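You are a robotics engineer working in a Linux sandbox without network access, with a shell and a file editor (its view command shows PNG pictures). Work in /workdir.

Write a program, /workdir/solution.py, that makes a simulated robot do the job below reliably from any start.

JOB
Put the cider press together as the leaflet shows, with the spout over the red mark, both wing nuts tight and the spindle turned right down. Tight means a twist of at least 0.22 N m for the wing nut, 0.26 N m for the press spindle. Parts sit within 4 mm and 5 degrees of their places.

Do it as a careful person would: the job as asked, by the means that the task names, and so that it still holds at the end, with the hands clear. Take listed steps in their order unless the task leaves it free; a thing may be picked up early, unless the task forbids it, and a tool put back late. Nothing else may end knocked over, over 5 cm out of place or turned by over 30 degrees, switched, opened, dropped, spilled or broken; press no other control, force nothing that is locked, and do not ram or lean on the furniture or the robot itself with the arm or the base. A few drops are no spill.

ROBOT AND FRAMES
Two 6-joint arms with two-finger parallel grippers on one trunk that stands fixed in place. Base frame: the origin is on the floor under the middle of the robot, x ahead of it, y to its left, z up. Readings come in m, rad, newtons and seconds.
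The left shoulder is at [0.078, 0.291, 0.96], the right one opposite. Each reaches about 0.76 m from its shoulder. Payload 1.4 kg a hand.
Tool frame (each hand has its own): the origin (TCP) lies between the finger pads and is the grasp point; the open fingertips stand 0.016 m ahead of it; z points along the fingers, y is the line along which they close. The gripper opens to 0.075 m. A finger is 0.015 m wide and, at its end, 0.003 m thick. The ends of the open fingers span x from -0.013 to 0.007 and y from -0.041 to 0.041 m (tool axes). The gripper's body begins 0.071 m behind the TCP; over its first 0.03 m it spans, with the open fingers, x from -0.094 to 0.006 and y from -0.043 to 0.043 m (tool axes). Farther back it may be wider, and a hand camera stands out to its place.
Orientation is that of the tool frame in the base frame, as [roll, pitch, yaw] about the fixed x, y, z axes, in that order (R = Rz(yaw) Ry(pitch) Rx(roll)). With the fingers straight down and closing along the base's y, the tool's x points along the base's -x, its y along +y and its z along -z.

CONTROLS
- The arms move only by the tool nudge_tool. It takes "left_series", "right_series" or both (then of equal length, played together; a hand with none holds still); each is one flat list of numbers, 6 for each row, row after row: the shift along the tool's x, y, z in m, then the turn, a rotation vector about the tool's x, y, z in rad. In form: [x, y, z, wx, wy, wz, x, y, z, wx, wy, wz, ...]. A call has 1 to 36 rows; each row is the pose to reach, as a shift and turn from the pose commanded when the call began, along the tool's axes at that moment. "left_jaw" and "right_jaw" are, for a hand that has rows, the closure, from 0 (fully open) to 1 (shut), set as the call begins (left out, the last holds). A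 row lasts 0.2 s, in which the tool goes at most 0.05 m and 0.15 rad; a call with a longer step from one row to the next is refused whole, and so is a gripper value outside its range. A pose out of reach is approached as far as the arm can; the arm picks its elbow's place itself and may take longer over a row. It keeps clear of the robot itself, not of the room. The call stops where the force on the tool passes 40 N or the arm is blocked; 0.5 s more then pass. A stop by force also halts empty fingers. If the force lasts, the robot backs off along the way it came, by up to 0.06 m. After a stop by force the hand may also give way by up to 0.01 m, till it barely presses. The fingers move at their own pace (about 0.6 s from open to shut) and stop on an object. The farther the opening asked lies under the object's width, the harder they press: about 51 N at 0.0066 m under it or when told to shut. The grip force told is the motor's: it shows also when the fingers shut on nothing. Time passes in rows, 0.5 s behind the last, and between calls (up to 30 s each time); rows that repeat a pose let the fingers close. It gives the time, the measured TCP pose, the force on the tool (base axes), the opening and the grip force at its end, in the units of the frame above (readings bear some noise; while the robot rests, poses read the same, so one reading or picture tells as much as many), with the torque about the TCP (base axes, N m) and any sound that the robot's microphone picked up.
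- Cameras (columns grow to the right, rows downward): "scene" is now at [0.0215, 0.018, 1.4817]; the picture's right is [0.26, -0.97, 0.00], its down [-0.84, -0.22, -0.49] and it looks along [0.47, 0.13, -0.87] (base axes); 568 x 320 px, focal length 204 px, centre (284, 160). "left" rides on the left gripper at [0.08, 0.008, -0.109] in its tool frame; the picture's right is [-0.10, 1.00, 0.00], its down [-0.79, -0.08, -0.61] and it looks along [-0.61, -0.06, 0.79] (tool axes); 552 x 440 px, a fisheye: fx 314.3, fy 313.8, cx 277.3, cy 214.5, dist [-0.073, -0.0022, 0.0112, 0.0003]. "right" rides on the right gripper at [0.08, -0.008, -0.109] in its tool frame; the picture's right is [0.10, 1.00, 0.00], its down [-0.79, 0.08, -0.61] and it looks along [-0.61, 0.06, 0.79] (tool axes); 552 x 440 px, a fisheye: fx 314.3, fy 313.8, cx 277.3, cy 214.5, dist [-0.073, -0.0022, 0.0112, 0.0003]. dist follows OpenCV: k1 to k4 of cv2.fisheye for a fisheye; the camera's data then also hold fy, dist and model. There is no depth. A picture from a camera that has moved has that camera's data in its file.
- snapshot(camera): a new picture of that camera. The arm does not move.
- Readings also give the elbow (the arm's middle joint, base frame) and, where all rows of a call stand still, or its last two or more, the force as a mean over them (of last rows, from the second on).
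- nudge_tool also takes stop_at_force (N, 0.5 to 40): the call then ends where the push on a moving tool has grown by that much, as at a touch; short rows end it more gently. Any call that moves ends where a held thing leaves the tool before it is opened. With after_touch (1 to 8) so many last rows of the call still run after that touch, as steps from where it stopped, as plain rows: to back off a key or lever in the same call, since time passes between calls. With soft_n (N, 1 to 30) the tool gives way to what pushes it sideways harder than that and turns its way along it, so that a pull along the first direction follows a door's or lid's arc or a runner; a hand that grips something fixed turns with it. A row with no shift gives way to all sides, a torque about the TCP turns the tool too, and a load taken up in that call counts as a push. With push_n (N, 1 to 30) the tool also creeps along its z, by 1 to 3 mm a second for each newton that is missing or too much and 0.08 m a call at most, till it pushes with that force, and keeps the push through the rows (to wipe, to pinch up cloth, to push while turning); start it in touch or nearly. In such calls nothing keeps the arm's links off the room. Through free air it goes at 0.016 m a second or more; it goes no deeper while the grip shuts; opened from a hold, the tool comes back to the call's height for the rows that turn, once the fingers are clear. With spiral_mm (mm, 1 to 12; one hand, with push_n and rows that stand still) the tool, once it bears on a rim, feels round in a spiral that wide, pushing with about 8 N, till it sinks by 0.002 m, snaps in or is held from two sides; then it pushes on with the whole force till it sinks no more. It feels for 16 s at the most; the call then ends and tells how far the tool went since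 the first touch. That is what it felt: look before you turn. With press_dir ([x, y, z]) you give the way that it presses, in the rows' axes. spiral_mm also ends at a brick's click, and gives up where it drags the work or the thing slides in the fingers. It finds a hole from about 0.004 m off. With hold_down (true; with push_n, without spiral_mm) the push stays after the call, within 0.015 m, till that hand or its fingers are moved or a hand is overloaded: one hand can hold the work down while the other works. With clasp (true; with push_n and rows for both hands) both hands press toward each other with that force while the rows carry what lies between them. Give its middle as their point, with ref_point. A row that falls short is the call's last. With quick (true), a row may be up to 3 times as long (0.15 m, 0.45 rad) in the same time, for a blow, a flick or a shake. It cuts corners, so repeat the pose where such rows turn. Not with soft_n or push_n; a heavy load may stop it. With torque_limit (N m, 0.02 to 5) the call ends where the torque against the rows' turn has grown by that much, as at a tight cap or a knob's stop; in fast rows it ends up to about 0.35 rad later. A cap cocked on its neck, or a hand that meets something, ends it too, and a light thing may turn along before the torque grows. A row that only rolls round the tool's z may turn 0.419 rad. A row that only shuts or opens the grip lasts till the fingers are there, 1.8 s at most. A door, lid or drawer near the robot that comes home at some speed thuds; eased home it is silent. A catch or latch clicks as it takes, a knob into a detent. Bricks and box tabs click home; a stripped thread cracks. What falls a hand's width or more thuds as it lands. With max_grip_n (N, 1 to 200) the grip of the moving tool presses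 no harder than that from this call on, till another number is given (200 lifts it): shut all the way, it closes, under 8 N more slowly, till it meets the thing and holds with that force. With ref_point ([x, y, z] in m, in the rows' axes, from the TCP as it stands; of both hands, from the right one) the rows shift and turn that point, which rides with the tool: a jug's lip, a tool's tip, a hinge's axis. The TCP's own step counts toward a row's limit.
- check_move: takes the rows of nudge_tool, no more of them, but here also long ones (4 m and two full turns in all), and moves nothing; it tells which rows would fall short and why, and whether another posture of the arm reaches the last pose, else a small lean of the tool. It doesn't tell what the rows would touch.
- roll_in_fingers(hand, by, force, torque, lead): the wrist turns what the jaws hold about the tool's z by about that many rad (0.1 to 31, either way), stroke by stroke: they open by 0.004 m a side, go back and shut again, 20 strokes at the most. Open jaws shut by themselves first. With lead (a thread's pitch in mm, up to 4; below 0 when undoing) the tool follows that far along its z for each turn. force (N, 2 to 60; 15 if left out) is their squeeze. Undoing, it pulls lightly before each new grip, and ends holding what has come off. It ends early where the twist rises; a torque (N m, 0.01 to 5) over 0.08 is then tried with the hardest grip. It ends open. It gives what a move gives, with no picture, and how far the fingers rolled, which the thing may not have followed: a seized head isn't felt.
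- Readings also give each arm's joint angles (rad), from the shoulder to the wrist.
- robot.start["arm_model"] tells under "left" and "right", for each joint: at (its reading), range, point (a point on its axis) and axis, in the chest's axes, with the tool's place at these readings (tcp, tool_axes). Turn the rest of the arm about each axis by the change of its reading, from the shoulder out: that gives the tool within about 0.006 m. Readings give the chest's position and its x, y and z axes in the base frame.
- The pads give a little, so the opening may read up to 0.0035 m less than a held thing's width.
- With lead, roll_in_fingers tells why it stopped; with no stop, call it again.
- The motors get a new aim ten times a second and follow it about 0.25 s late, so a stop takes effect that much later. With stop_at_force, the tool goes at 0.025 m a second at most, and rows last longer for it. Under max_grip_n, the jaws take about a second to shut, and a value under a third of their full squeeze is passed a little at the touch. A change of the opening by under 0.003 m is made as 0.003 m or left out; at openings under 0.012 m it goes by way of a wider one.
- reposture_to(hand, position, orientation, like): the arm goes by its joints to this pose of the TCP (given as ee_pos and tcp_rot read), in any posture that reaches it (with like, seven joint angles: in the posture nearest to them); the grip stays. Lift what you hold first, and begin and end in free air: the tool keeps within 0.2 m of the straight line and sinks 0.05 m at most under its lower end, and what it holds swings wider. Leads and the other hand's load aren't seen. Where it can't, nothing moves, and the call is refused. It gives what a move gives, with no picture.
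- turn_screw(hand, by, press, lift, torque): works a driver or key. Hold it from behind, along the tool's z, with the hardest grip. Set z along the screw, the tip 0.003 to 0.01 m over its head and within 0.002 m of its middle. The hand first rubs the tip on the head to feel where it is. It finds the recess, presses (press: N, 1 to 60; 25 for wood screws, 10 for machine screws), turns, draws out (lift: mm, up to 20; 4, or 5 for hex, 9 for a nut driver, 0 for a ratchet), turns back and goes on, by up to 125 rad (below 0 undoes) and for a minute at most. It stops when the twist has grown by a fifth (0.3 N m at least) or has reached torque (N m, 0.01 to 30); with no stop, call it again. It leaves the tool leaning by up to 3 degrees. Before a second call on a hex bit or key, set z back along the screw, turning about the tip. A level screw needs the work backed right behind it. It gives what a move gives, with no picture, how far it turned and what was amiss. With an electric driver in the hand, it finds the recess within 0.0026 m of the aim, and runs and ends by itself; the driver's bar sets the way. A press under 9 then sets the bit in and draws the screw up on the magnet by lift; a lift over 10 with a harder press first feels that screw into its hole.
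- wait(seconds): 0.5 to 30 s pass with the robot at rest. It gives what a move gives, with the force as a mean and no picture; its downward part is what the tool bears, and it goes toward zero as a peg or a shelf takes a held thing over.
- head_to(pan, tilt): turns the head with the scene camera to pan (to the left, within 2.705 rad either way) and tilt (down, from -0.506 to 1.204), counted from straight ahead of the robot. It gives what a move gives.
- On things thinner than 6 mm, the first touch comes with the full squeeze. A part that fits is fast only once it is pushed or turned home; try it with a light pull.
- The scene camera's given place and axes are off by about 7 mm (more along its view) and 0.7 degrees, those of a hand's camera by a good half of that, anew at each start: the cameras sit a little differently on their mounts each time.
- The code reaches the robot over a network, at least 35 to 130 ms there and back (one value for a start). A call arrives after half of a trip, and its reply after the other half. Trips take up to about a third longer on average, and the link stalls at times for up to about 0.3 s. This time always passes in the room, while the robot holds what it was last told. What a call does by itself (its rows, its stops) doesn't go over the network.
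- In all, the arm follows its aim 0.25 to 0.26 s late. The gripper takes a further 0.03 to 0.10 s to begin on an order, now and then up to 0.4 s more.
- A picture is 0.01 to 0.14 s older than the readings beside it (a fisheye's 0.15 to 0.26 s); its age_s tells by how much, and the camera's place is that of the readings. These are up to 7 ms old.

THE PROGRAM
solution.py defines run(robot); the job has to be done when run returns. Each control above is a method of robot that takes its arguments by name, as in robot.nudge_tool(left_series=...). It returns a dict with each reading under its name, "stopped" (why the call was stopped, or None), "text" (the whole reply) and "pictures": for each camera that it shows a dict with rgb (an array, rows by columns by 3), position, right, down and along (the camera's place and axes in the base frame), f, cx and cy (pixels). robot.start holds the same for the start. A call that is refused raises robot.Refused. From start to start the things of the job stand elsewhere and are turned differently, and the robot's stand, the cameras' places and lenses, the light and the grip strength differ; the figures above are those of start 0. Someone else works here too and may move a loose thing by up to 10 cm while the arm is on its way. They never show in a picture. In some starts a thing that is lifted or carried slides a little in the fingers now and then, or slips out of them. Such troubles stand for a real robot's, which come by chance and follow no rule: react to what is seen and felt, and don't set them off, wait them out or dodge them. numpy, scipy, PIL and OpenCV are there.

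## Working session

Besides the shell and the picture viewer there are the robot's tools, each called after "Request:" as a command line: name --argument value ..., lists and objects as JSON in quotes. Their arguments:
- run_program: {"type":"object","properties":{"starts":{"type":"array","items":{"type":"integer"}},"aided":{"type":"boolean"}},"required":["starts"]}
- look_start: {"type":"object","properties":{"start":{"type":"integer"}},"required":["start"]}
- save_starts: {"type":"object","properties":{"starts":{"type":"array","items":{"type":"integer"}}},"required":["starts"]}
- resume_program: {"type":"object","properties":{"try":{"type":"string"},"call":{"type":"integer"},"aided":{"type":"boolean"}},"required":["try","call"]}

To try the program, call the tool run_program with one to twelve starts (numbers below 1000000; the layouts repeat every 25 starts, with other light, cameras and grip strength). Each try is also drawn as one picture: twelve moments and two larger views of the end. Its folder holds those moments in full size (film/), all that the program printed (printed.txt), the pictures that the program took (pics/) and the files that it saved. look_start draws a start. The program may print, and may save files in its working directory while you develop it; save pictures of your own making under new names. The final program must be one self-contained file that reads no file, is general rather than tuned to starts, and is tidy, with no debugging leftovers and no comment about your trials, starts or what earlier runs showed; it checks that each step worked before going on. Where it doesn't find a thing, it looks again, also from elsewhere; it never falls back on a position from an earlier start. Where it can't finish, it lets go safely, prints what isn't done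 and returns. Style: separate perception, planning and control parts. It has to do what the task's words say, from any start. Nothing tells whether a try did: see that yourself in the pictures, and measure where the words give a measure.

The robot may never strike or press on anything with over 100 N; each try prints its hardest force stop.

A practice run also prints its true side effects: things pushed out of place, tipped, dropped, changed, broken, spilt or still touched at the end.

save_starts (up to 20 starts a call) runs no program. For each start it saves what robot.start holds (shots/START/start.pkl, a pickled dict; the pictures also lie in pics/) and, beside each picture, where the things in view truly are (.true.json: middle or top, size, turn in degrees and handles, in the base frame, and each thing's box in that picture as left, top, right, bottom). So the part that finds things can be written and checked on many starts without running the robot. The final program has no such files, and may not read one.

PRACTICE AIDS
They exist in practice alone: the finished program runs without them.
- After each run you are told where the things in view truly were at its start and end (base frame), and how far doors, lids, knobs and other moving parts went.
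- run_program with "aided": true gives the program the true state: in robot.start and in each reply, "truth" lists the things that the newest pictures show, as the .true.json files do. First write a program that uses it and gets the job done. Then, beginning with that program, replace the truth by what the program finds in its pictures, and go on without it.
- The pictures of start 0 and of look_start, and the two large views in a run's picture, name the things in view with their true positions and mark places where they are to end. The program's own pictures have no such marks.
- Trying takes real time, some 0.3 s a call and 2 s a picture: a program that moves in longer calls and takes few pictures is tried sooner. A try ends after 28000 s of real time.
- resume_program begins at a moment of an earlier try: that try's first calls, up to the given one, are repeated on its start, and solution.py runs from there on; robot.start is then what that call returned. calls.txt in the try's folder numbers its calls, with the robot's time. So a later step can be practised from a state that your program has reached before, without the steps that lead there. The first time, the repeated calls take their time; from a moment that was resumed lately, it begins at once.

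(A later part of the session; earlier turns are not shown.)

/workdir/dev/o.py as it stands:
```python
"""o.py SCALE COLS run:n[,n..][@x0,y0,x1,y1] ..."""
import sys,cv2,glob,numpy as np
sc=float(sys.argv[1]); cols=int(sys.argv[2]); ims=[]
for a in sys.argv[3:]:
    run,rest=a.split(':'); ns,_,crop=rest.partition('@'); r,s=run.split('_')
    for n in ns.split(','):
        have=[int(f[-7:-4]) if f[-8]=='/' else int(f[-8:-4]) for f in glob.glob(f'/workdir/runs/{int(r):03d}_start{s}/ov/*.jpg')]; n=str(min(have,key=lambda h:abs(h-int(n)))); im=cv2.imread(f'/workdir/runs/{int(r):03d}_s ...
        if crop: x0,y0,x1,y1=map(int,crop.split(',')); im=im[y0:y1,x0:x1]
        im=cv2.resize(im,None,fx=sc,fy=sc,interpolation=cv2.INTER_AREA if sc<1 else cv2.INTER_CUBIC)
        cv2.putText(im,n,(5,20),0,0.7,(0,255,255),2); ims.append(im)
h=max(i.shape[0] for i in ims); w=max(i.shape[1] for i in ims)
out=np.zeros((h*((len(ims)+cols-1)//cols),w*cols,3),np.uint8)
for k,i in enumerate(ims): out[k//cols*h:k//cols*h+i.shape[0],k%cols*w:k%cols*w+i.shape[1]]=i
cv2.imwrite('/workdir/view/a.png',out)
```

Request:
run_program --starts '[272,276,289,286,287,288,291,293,294,314]' --aided true

```text
start 272: the program ran to its end; ended at 1760 s after 910 calls; force stops 0; side effects: none; picture: runs/041_start272/film.png
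truly, at the start (base frame, m): press frame middle [0.46, 0.16, 0.844], turned -91.0 degrees; juice pan middle [0.438, 0.423, 0.752], turned -82.0 degrees; basket of apple pulp middle [0.645, 0.261, 0.785], turned 30.0 degrees; half-round board middle [0.583, -0.309, 0.756], turned -56.0 degrees; half-round board middle [0.635, -0.163, 0.756], turned 1.0 degrees; press block middle [0.299, 0.034, 0.751], turned -67.0 degrees; thrust pad middle [0.336, -0.348, 0.751], turned -118.0 degrees; cross beam middle [0.471, -0.062, 0.749], turned 12.0 degrees; wing nut middle [0.374, -0.213, 0.75], turned -161.0 degrees; wing nut middle [0.379, -0.16, 0.75], turned -123.0 degrees; press spindle middle [0.641, 0.122, 0.751], turned 99.0 degrees
truly, at the end (base frame, m): press frame middle [0.46, 0.16, 0.844], turned -91.0 degrees; juice pan middle [0.445, 0.162, 0.778], turned -91.0 degrees; basket of apple pulp middle [0.461, 0.16, 0.815], turned 20.0 degrees; half-round board middle [0.485, 0.16, 0.858], turned -93.0 degrees; half-round board middle [0.437, 0.159, 0.858], turned 88.0 degrees; press block middle [0.46, 0.161, 0.885], turned -90.0 degrees; thrust pad middle [0.461, 0.16, 0.901], turned 116.0 degrees; cross beam middle [0.459, 0.16, 0.931], turned -91.0 degrees; wing nut middle [0.462, 0.262, 0.95], turned -95.0 degrees; wing nut middle [0.457, 0.058, 0.95], turned -92.0 degrees; press spindle middle [0.459, 0.16, 0.954], turned -23.0 degrees
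The press is put together, and both nuts and the spindle are tight.

start 276: the program ran to its end; ended at 1468 s after 667 calls; force stops 0; side effects: none; picture: runs/041_start276/film.png
truly, at the start (base frame, m): press frame middle [0.4, 0.233, 0.844], turned -88.0 degrees; juice pan middle [0.351, 0.551, 0.752], turned 26.0 degrees; basket of apple pulp middle [0.593, 0.341, 0.785], turned 11.0 degrees; half-round board middle [0.243, 0.014, 0.756], turned -16.0 degrees; half-round board middle [0.28, -0.145, 0.756], turned -128.0 degrees; press block middle [0.43, -0.074, 0.751], turned -56.0 degrees; thrust pad middle [0.459, -0.157, 0.751], turned 153.0 degrees; cross beam middle [0.44, 0.012, 0.749], turned 3.0 degrees; wing nut middle [0.283, -0.292, 0.75], turned -16.0 degrees; wing nut middle [0.521, -0.135, 0.75], turned -60.0 degrees; press spindle middle [0.639, -0.005, 0.752], turned -119.0 degrees
truly, at the end (base frame, m): press frame middle [0.4, 0.233, 0.844], turned -88.0 degrees; juice pan middle [0.385, 0.232, 0.778], turned -88.0 degrees; basket of apple pulp middle [0.401, 0.233, 0.815], turned 25.0 degrees; half-round board middle [0.376, 0.232, 0.858], turned 91.0 degrees; half-round board middle [0.423, 0.235, 0.858], turned -89.0 degrees; press block middle [0.4, 0.233, 0.885], turned 93.0 degrees; thrust pad middle [0.4, 0.232, 0.901], turned 163.0 degrees; cross beam middle [0.399, 0.233, 0.931], turned 92.0 degrees; wing nut middle [0.397, 0.335, 0.95], turned 77.0 degrees; wing nut middle [0.403, 0.131, 0.95], turned -27.0 degrees; press spindle middle [0.399, 0.233, 0.954], turned -59.0 degrees
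The press is put together, and both nuts and the spindle are tight.

start 289: the program ran to its end; ended at 1808 s after 371 calls; force stops 0; side effects: none; picture: runs/041_start289/film.png
truly, at the start (base frame, m): press frame middle [0.327, 0.153, 0.844], turned 4.0 degrees; juice pan middle [0.416, 0.515, 0.752], turned -47.0 degrees; basket of apple pulp middle [0.542, 0.27, 0.785], turned -1.0 degrees; half-round board middle [0.193, -0.206, 0.756], turned 16.0 degrees; half-round board middle [0.46, -0.258, 0.756], turned 157.0 degrees; press block middle [0.504, -0.042, 0.751], turned 88.0 degrees; thrust pad middle [0.307, 0.02, 0.751], turned 170.0 degrees; cross beam middle [0.292, -0.084, 0.749], turned 2.0 degrees; wing nut middle [0.308, -0.139, 0.75], turned 25.0 degrees; wing nut middle [0.421, -0.144, 0.75], turned 22.0 degrees; press spindle middle [0.535, 0.036, 0.781], turned -2.0 degrees; spindle rest middle [0.525, 0.091, 0.757], turned -76.0 degrees
truly, at the end (base frame, m): press frame middle [0.327, 0.153, 0.844], turned 4.0 degrees; juice pan middle [0.329, 0.14, 0.778], turned 7.0 degrees; basket of apple pulp middle [0.321, 0.169, 0.825], turned -29.0 degrees; half-round board middle [0.193, -0.206, 0.756], turned 16.0 degrees; half-round board middle [0.46, -0.258, 0.756], turned 157.0 degrees; press block middle [0.504, -0.042, 0.751], turned 88.0 degrees; thrust pad middle [0.307, 0.02, 0.751], turned 170.0 degrees; cross beam middle [0.292, -0.084, 0.749], turned 2.0 degrees; wing nut middle [0.308, -0.139, 0.75], turned 25.0 degrees; wing nut middle [0.421, -0.144, 0.75], turned 22.0 degrees; press spindle middle [0.535, 0.036, 0.781], turned -2.0 degrees
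Giving up: the basket didn't get into its place. Not done: basket, board, board, block, pad, beam, nut, nut, spindle.

start 286: the program ran to its end; ended at 1916 s after 960 calls; force stops 0; side effects: none; picture: runs/041_start286/film.png
truly, at the start (base frame, m): press frame middle [0.49, 0.092, 0.844], turned -93.0 degrees; juice pan middle [0.373, 0.41, 0.752], turned -19.0 degrees; basket of apple pulp middle [0.57, 0.326, 0.785], turned 12.0 degrees; half-round board middle [0.518, -0.335, 0.756], turned -172.0 degrees; half-round board middle [0.334, -0.079, 0.756], turned -67.0 degrees; press block middle [0.335, 0.033, 0.751], turned 99.0 degrees; thrust pad middle [0.346, -0.282, 0.751], turned 94.0 degrees; cross beam middle [0.526, -0.106, 0.749], turned 169.0 degrees; wing nut middle [0.507, -0.256, 0.75], turned 44.0 degrees; wing nut middle [0.67, -0.324, 0.75], turned -42.0 degrees; press spindle middle [0.685, 0.095, 0.751], turned 96.0 degrees; spindle rest middle [0.676, 0.038, 0.757], turned -94.0 degrees
truly, at the end (base frame, m): press frame middle [0.49, 0.092, 0.844], turned -93.0 degrees; juice pan middle [0.475, 0.092, 0.778], turned -93.0 degrees; basket of apple pulp middle [0.49, 0.093, 0.815], turned -41.0 degrees; half-round board middle [0.467, 0.092, 0.858], turned 88.0 degrees; half-round board middle [0.515, 0.092, 0.858], turned -94.0 degrees; press block middle [0.49, 0.093, 0.885], turned 90.0 degrees; thrust pad middle [0.491, 0.092, 0.901], turned -61.0 degrees; cross beam middle [0.49, 0.091, 0.931], turned 87.0 degrees; wing nut middle [0.485, -0.01, 0.95], turned 128.0 degrees; wing nut middle [0.496, 0.194, 0.95], turned -78.0 degrees; press spindle middle [0.49, 0.091, 0.954], turned -35.0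 degrees; padded jacket on a hanger middle [-0.231, -0.599, 1.097], turned 178.0 degrees
The press is put together, and both nuts and the spindle are tight.

start 287: the program ran to its end; ended at 1634 s after 883 calls; force stops 0; side effects: none; picture: runs/041_start287/film.png
truly, at the start (base frame, m): press frame middle [0.455, 0.145, 0.844], turned -90.0 degrees; juice pan middle [0.362, 0.465, 0.752], turned -147.0 degrees; basket of apple pulp middle [0.604, 0.373, 0.785], turned 161.0 degrees; half-round board middle [0.273, -0.06, 0.756], turned 133.0 degrees; half-round board middle [0.305, 0.079, 0.756], turned 0.0 degrees; press block middle [0.331, -0.213, 0.751], turned -85.0 degrees; thrust pad middle [0.444, -0.086, 0.751], turned 138.0 degrees; cross beam middle [0.485, -0.033, 0.749], turned 0.0 degrees; wing nut middle [0.395, -0.283, 0.75], turned -19.0 degrees; wing nut middle [0.51, -0.097, 0.75], turned -6.0 degrees; press spindle middle [0.637, -0.128, 0.751], turned -147.0 degrees; spindle rest middle [0.608, 0.065, 0.757], turned -90.0 degrees
truly, at the end (base frame, m): press frame middle [0.455, 0.144, 0.844], turned -90.0 degrees; juice pan middle [0.438, 0.144, 0.778], turned -90.0 degrees; basket of apple pulp middle [0.454, 0.145, 0.815], turned 105.0 degrees; half-round board middle [0.478, 0.145, 0.858], turned -91.0 degrees; half-round board middle [0.43, 0.144, 0.858], turned 89.0 degrees; press block middle [0.456, 0.145, 0.885], turned -88.0 degrees; thrust pad middle [0.456, 0.145, 0.901], turned 147.0 degrees; cross beam middle [0.456, 0.144, 0.931], turned -90.0 degrees; wing nut middle [0.455, 0.246, 0.95], turned -92.0 degrees; wing nut middle [0.455, 0.042, 0.95], turned -2.0 degrees; press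 spindle middle [0.456, 0.144, 0.954], turned -66.0 degrees
The press is put together, and both nuts and the spindle are tight.

start 288: the program ran to its end; ended at 1805 s after 888 calls; force stops 0; side effects: none; picture: runs/041_start288/film.png
truly, at the start (base frame, m): press frame middle [0.307, 0.105, 0.844], turned 3.0 degrees; juice pan middle [0.277, 0.397, 0.752], turned 78.0 degrees; basket of apple pulp middle [0.66, 0.355, 0.785], turned 2.0 degrees; half-round board middle [0.251, -0.206, 0.756], turned 138.0 degrees; half-round board middle [0.363, -0.149, 0.756], turned 87.0 degrees; press block middle [0.21, -0.094, 0.751], turned 163.0 degrees; thrust pad middle [0.526, -0.192, 0.751], turned 175.0 degrees; cross beam middle [0.385, -0.033, 0.749], turned 0.0 degrees; wing nut middle [0.309, -0.309, 0.75], turned -100.0 degrees; wing nut middle [0.405, -0.293, 0.75], turned -20.0 degrees; press spindle middle [0.461, -0.116, 0.751], turned -108.0 degrees; spindle rest middle [0.508, 0.065, 0.757], turned -90.0 degrees; leaflet middle [0.675, -0.125, 0.873], turned -86.0 degrees
truly, at the end (base frame, m): press frame middle [0.308, 0.104, 0.844], turned 2.0 degrees; juice pan middle [0.309, 0.088, 0.778], turned 2.0 degrees; basket of apple pulp middle [0.308, 0.103, 0.815], turned -69.0 degrees; half-round board middle [0.306, 0.127, 0.858], turned 2.0 degrees; half-round board middle [0.31, 0.079, 0.858], turned -178.0 degrees; press block middle [0.307, 0.104, 0.885], turned -176.0 degrees; thrust pad middle [0.308, 0.104, 0.901], turned -177.0 degrees; cross beam middle [0.307, 0.105, 0.931], turned 2.0 degrees; wing nut middle [0.206, 0.101, 0.95], turned -120.0 degrees; wing nut middle [0.41, 0.108, 0.95],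 turned -18.0 degrees; press spindle middle [0.307, 0.105, 0.954], turned 26.0 degrees
The press is put together, and both nuts and the spindle are tight.

start 291: the program ran to its end; ended at 1647 s after 822 calls; force stops 0; side effects: none; picture: runs/041_start291/film.png
truly, at the start (base frame, m): press frame middle [0.455, 0.198, 0.844], turned -88.0 degrees; juice pan middle [0.431, 0.478, 0.752], turned -133.0 degrees; basket of apple pulp middle [0.699, 0.354, 0.785], turned 6.0 degrees; half-round board middle [0.321, -0.13, 0.756], turned 22.0 degrees; half-round board middle [0.35, -0.025, 0.756], turned 130.0 degrees; press block middle [0.442, -0.054, 0.751], turned -2.0 degrees; thrust pad middle [0.317, -0.2, 0.751], turned -95.0 degrees; cross beam middle [0.602, -0.115, 0.749], turned 74.0 degrees; wing nut middle [0.313, -0.311, 0.75], turned 38.0 degrees; wing nut middle [0.486, -0.197, 0.75], turned -72.0 degrees; press spindle middle [0.568, -0.003, 0.751], turned -103.0 degrees; spindle rest middle [0.608, 0.115, 0.757], turned -90.0 degrees
truly, at the end (base frame, m): press frame middle [0.455, 0.198, 0.844], turned -89.0 degrees; juice pan middle [0.439, 0.198, 0.778], turned -88.0 degrees; basket of apple pulp middle [0.455, 0.197, 0.815], turned 31.0 degrees; half-round board middle [0.431, 0.195, 0.858], turned 92.0 degrees; half-round board middle [0.478, 0.199, 0.858], turned -89.0 degrees; press block middle [0.455, 0.198, 0.885], turned 93.0 degrees; thrust pad middle [0.456, 0.197, 0.901], turned -92.0 degrees; cross beam middle [0.455, 0.197, 0.931], turned 91.0 degrees; wing nut middle [0.452, 0.3, 0.95], turned 104.0 degrees; wing nut middle [0.457, 0.096, 0.95], turned -44.0 degrees; press spindle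 middle [0.455, 0.197, 0.954], turned -155.0 degrees
The press is put together, and both nuts and the spindle are tight.

start 293: the program ran to its end; ended at 1856 s after 943 calls; force stops 0; side effects: none; picture: runs/041_start293/film.png
truly, at the start (base frame, m): press frame middle [0.467, 0.029, 0.844], turned -90.0 degrees; juice pan middle [0.393, 0.326, 0.752], turned -157.0 degrees; basket of apple pulp middle [0.617, 0.292, 0.785], turned -36.0 degrees; half-round board middle [0.311, -0.084, 0.756], turned -98.0 degrees; half-round board middle [0.533, -0.383, 0.756], turned 165.0 degrees; press block middle [0.631, -0.302, 0.751], turned 6.0 degrees; thrust pad middle [0.491, -0.259, 0.751], turned -68.0 degrees; cross beam middle [0.497, -0.16, 0.749], turned -4.0 degrees; wing nut middle [0.343, -0.355, 0.75], turned 144.0 degrees; wing nut middle [0.436, -0.223, 0.75], turned 58.0 degrees; press spindle middle [0.625, 0.062, 0.751], turned 142.0 degrees
truly, at the end (base frame, m): press frame middle [0.467, 0.028, 0.844], turned -91.0 degrees; juice pan middle [0.452, 0.027, 0.778], turned -90.0 degrees; basket of apple pulp middle [0.467, 0.028, 0.815], turned -43.0 degrees; half-round board middle [0.492, 0.028, 0.858], turned -93.0 degrees; half-round board middle [0.443, 0.027, 0.858], turned 91.0 degrees; press block middle [0.467, 0.03, 0.885], turned 91.0 degrees; thrust pad middle [0.468, 0.029, 0.901], turned -27.0 degrees; cross beam middle [0.467, 0.029, 0.931], turned 90.0 degrees; wing nut middle [0.468, 0.13, 0.95], turned 163.0 degrees; wing nut middle [0.466, -0.074, 0.95], turned 119.0 degrees; press spindle middle [0.467, 0.029, 0.954], turned -37.0 degrees
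The press is put together, and both nuts and the spindle are tight.

start 294: the program ran to its end; ended at 1851 s after 899 calls; force stops 0; side effects: none; picture: runs/041_start294/film.png
truly, at the start (base frame, m): press frame middle [0.398, 0.204, 0.844], turned 5.0 degrees; juice pan middle [0.416, 0.451, 0.752], turned -162.0 degrees; basket of apple pulp middle [0.647, 0.342, 0.785], turned -160.0 degrees; half-round board middle [0.305, 0.041, 0.756], turned 21.0 degrees; half-round board middle [0.527, -0.259, 0.756], turned 22.0 degrees; press block middle [0.454, -0.027, 0.751], turned -86.0 degrees; thrust pad middle [0.335, -0.163, 0.751], turned -167.0 degrees; cross beam middle [0.731, 0.159, 0.749], turned -174.0 degrees; wing nut middle [0.291, -0.233, 0.75], turned -14.0 degrees; wing nut middle [0.508, -0.119, 0.75], turned 11.0 degrees; press spindle middle [0.675, 0.066, 0.781], turned -89.0 degrees; spindle rest middle [0.636, 0.051, 0.757], turned -82.0 degrees
truly, at the end (base frame, m): press frame middle [0.398, 0.204, 0.844], turned 5.0 degrees; juice pan middle [0.4, 0.189, 0.778], turned 5.0 degrees; basket of apple pulp middle [0.397, 0.204, 0.815], turned 178.0 degrees; half-round board middle [0.401, 0.18, 0.858], turned -175.0 degrees; press block middle [0.396, 0.203, 0.885], turned -173.0 degrees; thrust pad middle [0.396, 0.202, 0.901], turned -168.0 degrees; cross beam middle [0.397, 0.203, 0.931], turned -175.0 degrees; wing nut middle [0.499, 0.213, 0.95], turned 77.0 degrees; wing nut middle [0.296, 0.194, 0.95], turned -25.0 degrees; press spindle middle [0.397, 0.203, 0.954], turned 15.0 degrees
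The press is put together, and both nuts and the spindle are tight.

start 314: the program ran to its end; ended at 1493 s after 714 calls; force stops 0; side effects: none; picture: runs/041_start314/film.png
truly, at the start (base frame, m): press frame middle [0.327, 0.153, 0.844], turned 4.0 degrees; juice pan middle [0.416, 0.515, 0.752], turned -47.0 degrees; basket of apple pulp middle [0.542, 0.27, 0.785], turned -1.0 degrees; half-round board middle [0.193, -0.206, 0.756], turned 16.0 degrees; half-round board middle [0.46, -0.258, 0.756], turned 157.0 degrees; press block middle [0.504, -0.042, 0.751], turned 88.0 degrees; thrust pad middle [0.307, 0.02, 0.751], turned 170.0 degrees; cross beam middle [0.292, -0.084, 0.749], turned 2.0 degrees; wing nut middle [0.308, -0.139, 0.75], turned 25.0 degrees; wing nut middle [0.421, -0.144, 0.75], turned 22.0 degrees; press spindle middle [0.535, 0.036, 0.781], turned -2.0 degrees; spindle rest middle [0.525, 0.091, 0.757], turned -76.0 degrees; leaflet middle [0.703, -0.072, 0.873], turned -95.0 degrees
truly, at the end (base frame, m): press frame middle [0.327, 0.153, 0.844], turned 4.0 degrees; juice pan middle [0.328, 0.137, 0.778], turned 5.0 degrees; basket of apple pulp middle [0.326, 0.154, 0.815], turned 19.0 degrees; half-round board middle [0.323, 0.179, 0.858], turned 4.0 degrees; half-round board middle [0.329, 0.13, 0.858], turned -176.0 degrees; press block middle [0.327, 0.154, 0.885], turned -175.0 degrees; cross beam middle [0.326, 0.154, 0.931], turned 4.0 degrees; wing nut middle [0.225, 0.146, 0.95], turned 33.0 degrees; wing nut middle [0.429, 0.161, 0.95], turned 80.0 degrees; press spindle middle [0.326, 0.154, 0.954], turned 170.0 degrees
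The press is put together, and both nuts and the spindle are tight.
```

```bash
cd /workdir; cat dev/e.sh dev/w.sh; dev/e.sh 041_start289 | cut -c1-200 | head -120
```

```text
#!/bin/bash
# e.sh run : events with call numbers
awk '/^#[0-9]+/{n=substr($1,2)+0} /PRINT|!!/{print n, $0}' /workdir/runs/$1/log.txt | cut -c1-90
#!/bin/bash
# w.sh run from to : the log between two call numbers
awk -v a=$2 -v b=$3 '/^#[0-9]+/{n=substr($1,2)+0} n>=a&&n<=b' /workdir/runs/$1/log.txt | sed 's/  */ /g; s/\[ /[/g; s/ \]/]/g; s/ M \[[^]]*\]//; s/\. / /g; s/\.\]/]/g' | cut -c1-${4:-150}
66 PRINT Trying again: the basket slipped out of the fingers.
83 PRINT Trying again: the basket slipped out of the fingers.
138 !! survey: not found: basket
138 PRINT Trying again: not found: basket.
198 !! survey: not found: basket
198 PRINT Trying again: not found: basket.
256 !! survey: not found: basket
256 PRINT Trying again: not found: basket.
313 !! survey: not found: basket
313 PRINT Trying again: not found: basket.
369 !! survey: not found: basket
369 PRINT Trying again: not found: basket.
369 !! keep_at: the basket didn't get into its place
369 PRINT Giving up: the basket didn't get into its place. Not done: basket, board, board,
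```

```bash
cd /workdir && for s in 272 276 286 287 288 291 293 294 314; do echo == $s; grep -E "PRINT Trying|straighten .* True|sits .* False|search_press" runs/041_start$s/log.txt | cut -c1-170; done
```

```text
== 272
PRINT Trying again: the basket isn't where it should be.
== 276
PRINT Trying again: the nut calls for another grasp.
== 286
> sits beam False 
== 287
PRINT Trying again: a pose is out of the left arm's reach.
== 288
PRINT Trying again: the left hand met something.
PRINT Trying again: the board slipped out of the fingers.
== 291
== 293
PRINT Trying again: the pan slipped out of the fingers.
PRINT Trying again: the pan slipped out of the fingers.
> sits board False 
> sits block False 
== 294
PRINT Trying again: the spindle slipped out of the fingers.
PRINT Trying again: the right hand met something.
== 314
PRINT Trying again: the board isn't where it should be.
> sits board False 
```

```bash
cd /workdir && dev/w.sh 041_start289 50 100 190; ls runs/041_start289/ov | tr '\n' ' '
```

```text
#50 116s l n2 [0.3 -0.5 0.3] [-0 -0 -0.2] F [-4 4 -2] w 3.0 
 see#51 fra0.63 lea0.97(1.4mm,0.1) pan*0.58(0.6mm,0.1) bea0.92 blo0.87(1.5mm,0.2) spi0.76(4.4mm,0.0) pad0.62 nut0.47(1.9mm,0.1) 1.0s
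> line_up [0.3 -0.3 28.7] yaw -0 tilt 0.1 
#52 118s l n3 [0.6 0.4 3.9] [0 -0 -0.1] F [1 -1 4] w 3.0 
#53 119s l n2 [-1.1 0.1 -1.5] [-0 0 -0.2] F [0 -1 1] w 3.0 
#54 120s l n1 [0 0 0] [0 0 0] {'jaw': 0.75} F [-3 2 0] w 19.0 
#55 122s l n6 [1.7 -1.9 -40.6] [-0.4 0.1 0.1] F [0 1 -3] w 19.0 
 see#56 fra0.66 lea0.96 pan0.62 bas0.68 bea0.91 res0.85 blo0.86 pad0.59 nut0.51 0.8s
> let_go pan [0.5 0.2 26.2] yaw 0 tilt 0.1 TRUE [0 -1 26] yaw -0 tilt 0 
#57 126s l n8 [-9.8 2.8 -155.4] [35 9.9 -4] {'jaw': 0.0} F [1 -2 0] w 75.0 
 see#58 fra0.65 lea0.90(3.3mm,0.1) pan0.63 bea0.84 res0.92 boa0.80(1.4mm,0.4) blo0.85(1.3mm,0.1) spi0.66(5.0mm,1.1) pad0.72 nut0.55(1.1mm,0.2) nut0.53(1.3mm,0.8) 1.5s
> inspect pan [0.5 -0.5 26.2] yaw 1 tilt 0.1 TRUE [0 -1 26] yaw -0 tilt 0 
> sits pan True 
== saved fit2 call 58
> keep_at pan done at 126s real 203 cpu 38 
> transfer basket l w7 lean 7 final True 
#59 132s l n15 [-233 145.6 46.4] [-20.7 19.2 78.6] {'jaw': 0.69} F [-1 0 0] w 23.2 
 see#60 fra0.55 pan0.47 bas0.59(1.2mm,0.1) bea0.75 res0.87 boa0.74 blo0.80 pad0.77 nut0.44 0.7s
#61 135s l n4 [3.4 -0.1 22] [0.3 0.5 0.1] F [1 0 1] w 23.2 
#62 136s l n5 [0.7 0.7 21.1] [-0.2 0 0] F [-6 1 0] w 23.2 
 see#63 fra0.48 pan0.49 bas0.49 bea0.77 res0.90 boa0.73 pad0.79 nut0.56 0.6s
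#64 139s l n1 [0 0 0] [0 0 0] {'max_grip_n': 5, 'jaw': 1.0} F [7 -1 2] w 8.8 
#65 140s l n1 [0 0 0] [0 0 0] {'max_grip_n': 200, 'jaw': 1.0} F [-6 2 1] w 8.5 
#66 142s l n6 [-4.9 0.5 -29.6] [-0.2 0.7 -0.3] F [1 0 0] w 0.0 stopped in row 6 (left hand): the held thing left the tool; 
PRINT Trying again: the basket slipped out of the fingers.
#67 143s l n1 [0 0 0] [0 0 0] {'jaw': 0.69} F [-2 0 -1] w 23.0 
#68 145s l n6 [-2.8 -0.7 -40] [-0 -0 0] F [6 -1 0] w 23.0 
#69 148s l n10 [-30.5 -2.2 -163.5] [-12.6 -13.4 -47.8] F [-2 0 -1] w 23.0 
#70 152s l n16 [42.3 28.7 87.2] [8.2 16.7 90.3] {'jaw': 0.0} F [3 -1 1] w 74.7 
 see#71 fra0.55 lea0.89(1.7mm,0.3) pan0.57 res0.86 spi0.64(1.1mm,0.0) 0.1s
> search #71 left FLPbBRBBBSPNN [50 34 109] (2s)
#72 157s l n8 [-73.7 67.7 43.8] [-15.3 23.6 -23.5] {'jaw': 0.0} F [-7 4 -1] w 74.7 
 see#73 fra0.64 lea0.73 pan0.50 bas0.54 res0.73 pad0.82 0.2s
> search #73 left FLPBBRBBBSPNN [50 20 106] 
== saved survey73 call 73
> survey done at 157s real 239 cpu 45 
> transfer basket l w7 lean 8 final True 
#74 163s l n18 [103.3 -45.2 78.6] [32.3 3.5 -104.4] {'jaw': 0.69} F [8 -1 0] w 23.5 
 see#75 lea0.96 bas0.57 res0.87 0.5s
#76 165s l n4 [-1.5 1.9 18.2] [0.6 -0.2 -0.3] F [3 -1 2] w 23.5 
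#77 166s l n5 [1.2 1.9 21.8] [0.2 0.1 0] F [2 0 1] w 23.5 
 see#78 lea0.95 bas0.55 res0.91 0.5s
#79 169s l n1 [0 0 0] [0 0 0] {'max_grip_n': 5, 'jaw': 1.0} F [0 -2 0] w 8.5 
#80 170s l n1 [0 0 0] [0 0 0] {'max_grip_n': 200, 'jaw': 1.0} F [-1 0 0] w 8.5 
#81 172s l n6 [-3.9 -3 -29.7] [0.2 0.1 -0.2] F [0 0 -8] w 8.8 
 see#82 lea0.95 bas*0.56(18.0mm,8.7) res0.93 0.5s
#83 180s l n16 [214.6 5.4 -59.9] [12.1 3.6 30.2] F [0 1 -2] w 0.0 stopped in row 16 (left hand): the held thing left the tool; 
PRINT Trying again: the basket slipped out of the fingers.
#84 181s l n1 [0 0 0] [0 0 0] {'jaw': 0.69} F [2 -2 0] w 22.7 
#85 182s l n6 [-2.4 -8.3 -40.5] [1.9 -0.3 -0.2] F [0 0 -2] w 23.0 
#86 184s l n6 [-18.4 -31.2 -116.5] [-5.7 0.1 23.2] F [-4 2 -3] w 23.0 
#87 188s l n12 [71.7 26.6 138.4] [-6.9 32.9 -55.1] {'jaw': 0.0} F [-1 -1 0] w 75.0 
 see#88 fra0.69 pan0.24 res0.93 blo0.83 spi0.65 pad0.73 0.5s
> search #88 left FLP.BRBBBSPNN [27 19 104] (2s)
#89 193s l n12 [17.2 -184.5 -63.2] [37 -25.5 -40.2] {'jaw': 0.0} F [-1 0 1] w 75.0 
 see#90 fra0.56(1.0mm,0.2) lea0.93 pan0.50(2.9mm,1.8) res0.93(1.6mm,0.2) blo0.78 spi0.61(1.4mm,0.2) pad0.78 0.5s
> search #90 left FLP.BRBBBSPNN [33 0 104] (2s)
#91 200s l n17 [-28.8 134.7 -122.7] [7.4 36.1 91.4] {'jaw': 0.0} F [-5 1 -4] w 75.0 
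 see#92 fra0.47(1.2mm,0.1) lea0.86(1.1mm,0.0) pan0.42(1.4mm,0.1) bea0.76 boa0.78 boa0.76 blo0.82(1.2mm,0.0) spi0.55(1.4mm,0.1) pad0.72(1.1mm,0.1) nut0.51 nut0.52 0.2s
> search #92 left FLP.BRBBBSPNN [17 22 110] 
#93 204s l n11 [-28 -52.2 69.7] [-9.9 -24.3 -50.3] {'jaw': 0.0} F [1 1 1] w 75.0 
 see#94 fra0.52(1.0mm,0.1) lea0.65 pan0.40 bea0.84 res0.85 boa0.68 blo0.77 spi0.51 pad0.69 nut0.53 nut0.47 0.1s
> search #94 left FLP.BRBBBSPNN [13 4 106] (2s)
#95 211s l n17 [-255.9 178.4 26.2] [-3.8 10.2 -97.6] {'jaw': 0.0} F [0 0 1] w 75.0 
 see#96 fra0.60 pan0.38 0.3s
> search #96 left FLP.BRBBBSPNN [38 30 105] 
#97 220s l n36 [229 137.3 41.2] [21.2 -7.5 -119.3] {'jaw': 0.0} F [-5 4 -4] w 75.0 
#98 223s l n8 [-88.7 17.6 2] [-0.5 3.7 43.7] {'jaw': 0.0} F [-4 5 -4] w 75.0 
 see#99 fra0.59 lea0.61 pan0.45 bea0.87 res0.83 boa0.76 boa0.67 blo0.75 spi0.51 pad0.68 nut0.58 nut0.52 0.2s
> search #99 left FLP.BRBBBSPNN [44 1 113] (8s)
#100 239s l n36 [173.1 -165.5 -19.6] [-9.1 17.9 128.3] {'jaw': 0.0} F [4 0 0] w 75.0 
 see#101 fra0.64 lea0.97 pan0.34 res0.84 spi0.57 0.1s
> search #101 left FLP.BRBBBSPNN [41 16 112] (8s)
011.jpg 013.jpg 015.jpg 018.jpg 021.jpg 023.jpg 025.jpg 027.jpg 030.jpg 037.jpg 039.jpg 043.jpg 046.jpg 048.jpg 051.jpg 056.jpg 058.jpg 060.jpg 063.jpg 071.jpg 073.jpg 075.jpg 078.jpg 082.jpg 088.jpg 090.jpg 092.jpg 094.jpg 096.jpg 099.jpg 101.jpg 103.jpg 105.jpg 107.jpg 109.jpg 111.jpg 113.jpg 116.jpg 118.jpg 120.jpg 123.jpg 125.jpg 127.jpg 129.jpg 131.jpg 133.jpg 136.jpg 139.jpg 142.jpg 145.jpg 147.jpg 149.jpg 152.jpg 154.jpg 157.jpg 160.jpg 162.jpg 164.jpg 166.jpg 169.jpg 171.jpg 173.jpg 176.jpg 178.jpg 181.jpg 183.jpg 185.jpg 187.jpg 190.jpg 192.jpg 195.jpg 197.jpg 199.jpg 201.jpg 204.jpg 206.jpg 209.jpg 211.jpg 214.jpg 216.jpg 218.jpg 221.jpg 223.jpg 226.jpg 228.jpg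 230.jpg 232.jpg 235.jpg 237.jpg 239.jpg 242.jpg 244.jpg 246.jpg 248.jpg 250.jpg 252.jpg 254.jpg 257.jpg 259.jpg 262.jpg 264.jpg 266.jpg 268.jpg 270.jpg 273.jpg 275.jpg 277.jpg 279.jpg 281.jpg 284.jpg 286.jpg 289.jpg 292.jpg 295.jpg 297.jpg 299.jpg 301.jpg 304.jpg 306.jpg 308.jpg 310.jpg 312.jpg 314.jpg 316.jpg 319.jpg 321.jpg 323.jpg 326.jpg 328.jpg 330.jpg 333.jpg 335.jpg 337.jpg 339.jpg 342.jpg 344.jpg 346.jpg 348.jpg 350.jpg 352.jpg 354.jpg 356.jpg 358.jpg 360.jpg 363.jpg 365.jpg 367.jpg 370.jpg 
```

```bash
cd /workdir && python dev/o.py 0.55 3 41_289:82,88,90,96,101,139; dev/w.sh 041_start289 136 142 190; grep -n "search_press" runs/041_start289/log.txt
```

```text
#137 448s r n12 [172.4 -226.4 -186.2] [22.6 -8.6 52.2] {'jaw': 0.0} F [0 -1 -1] w 75.0 
#138 452s l n16 [-92.7 -274.6 202] [20.4 36.7 -76.3] {'jaw': 0.0} F [-3 -3 2] w 75.0 
 see#139 fra0.61 pan0.45 0.4s
> search #139 left FLP.BRBBBSPNN [51 41 103] (8s)
!! survey: not found: basket
PRINT Trying again: not found: basket.
#140 468s l n36 [226.6 256.3 91.8] [26.1 -15.3 -119.3] {'jaw': 0.0} F [6 -5 1] w 75.0 
#141 470s l n5 [-44 -18.2 11.8] [3.4 3.2 23.3] {'jaw': 0.0} F [-5 4 -2] w 75.0 
 see#142 fra0.58 lea0.76 pan0.38 bea0.85 res0.89 boa0.81 blo0.88 spi0.55 pad0.75 0.4s
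> inspect frame [0 0 0] yaw -0 tilt 0.0 TRUE [0 0 0] yaw -0 tilt 0 
> search_press basket False 
190:> search_press basket False 
276:> search_press basket False 
361:> search_press basket False 
445:> search_press basket False 
```

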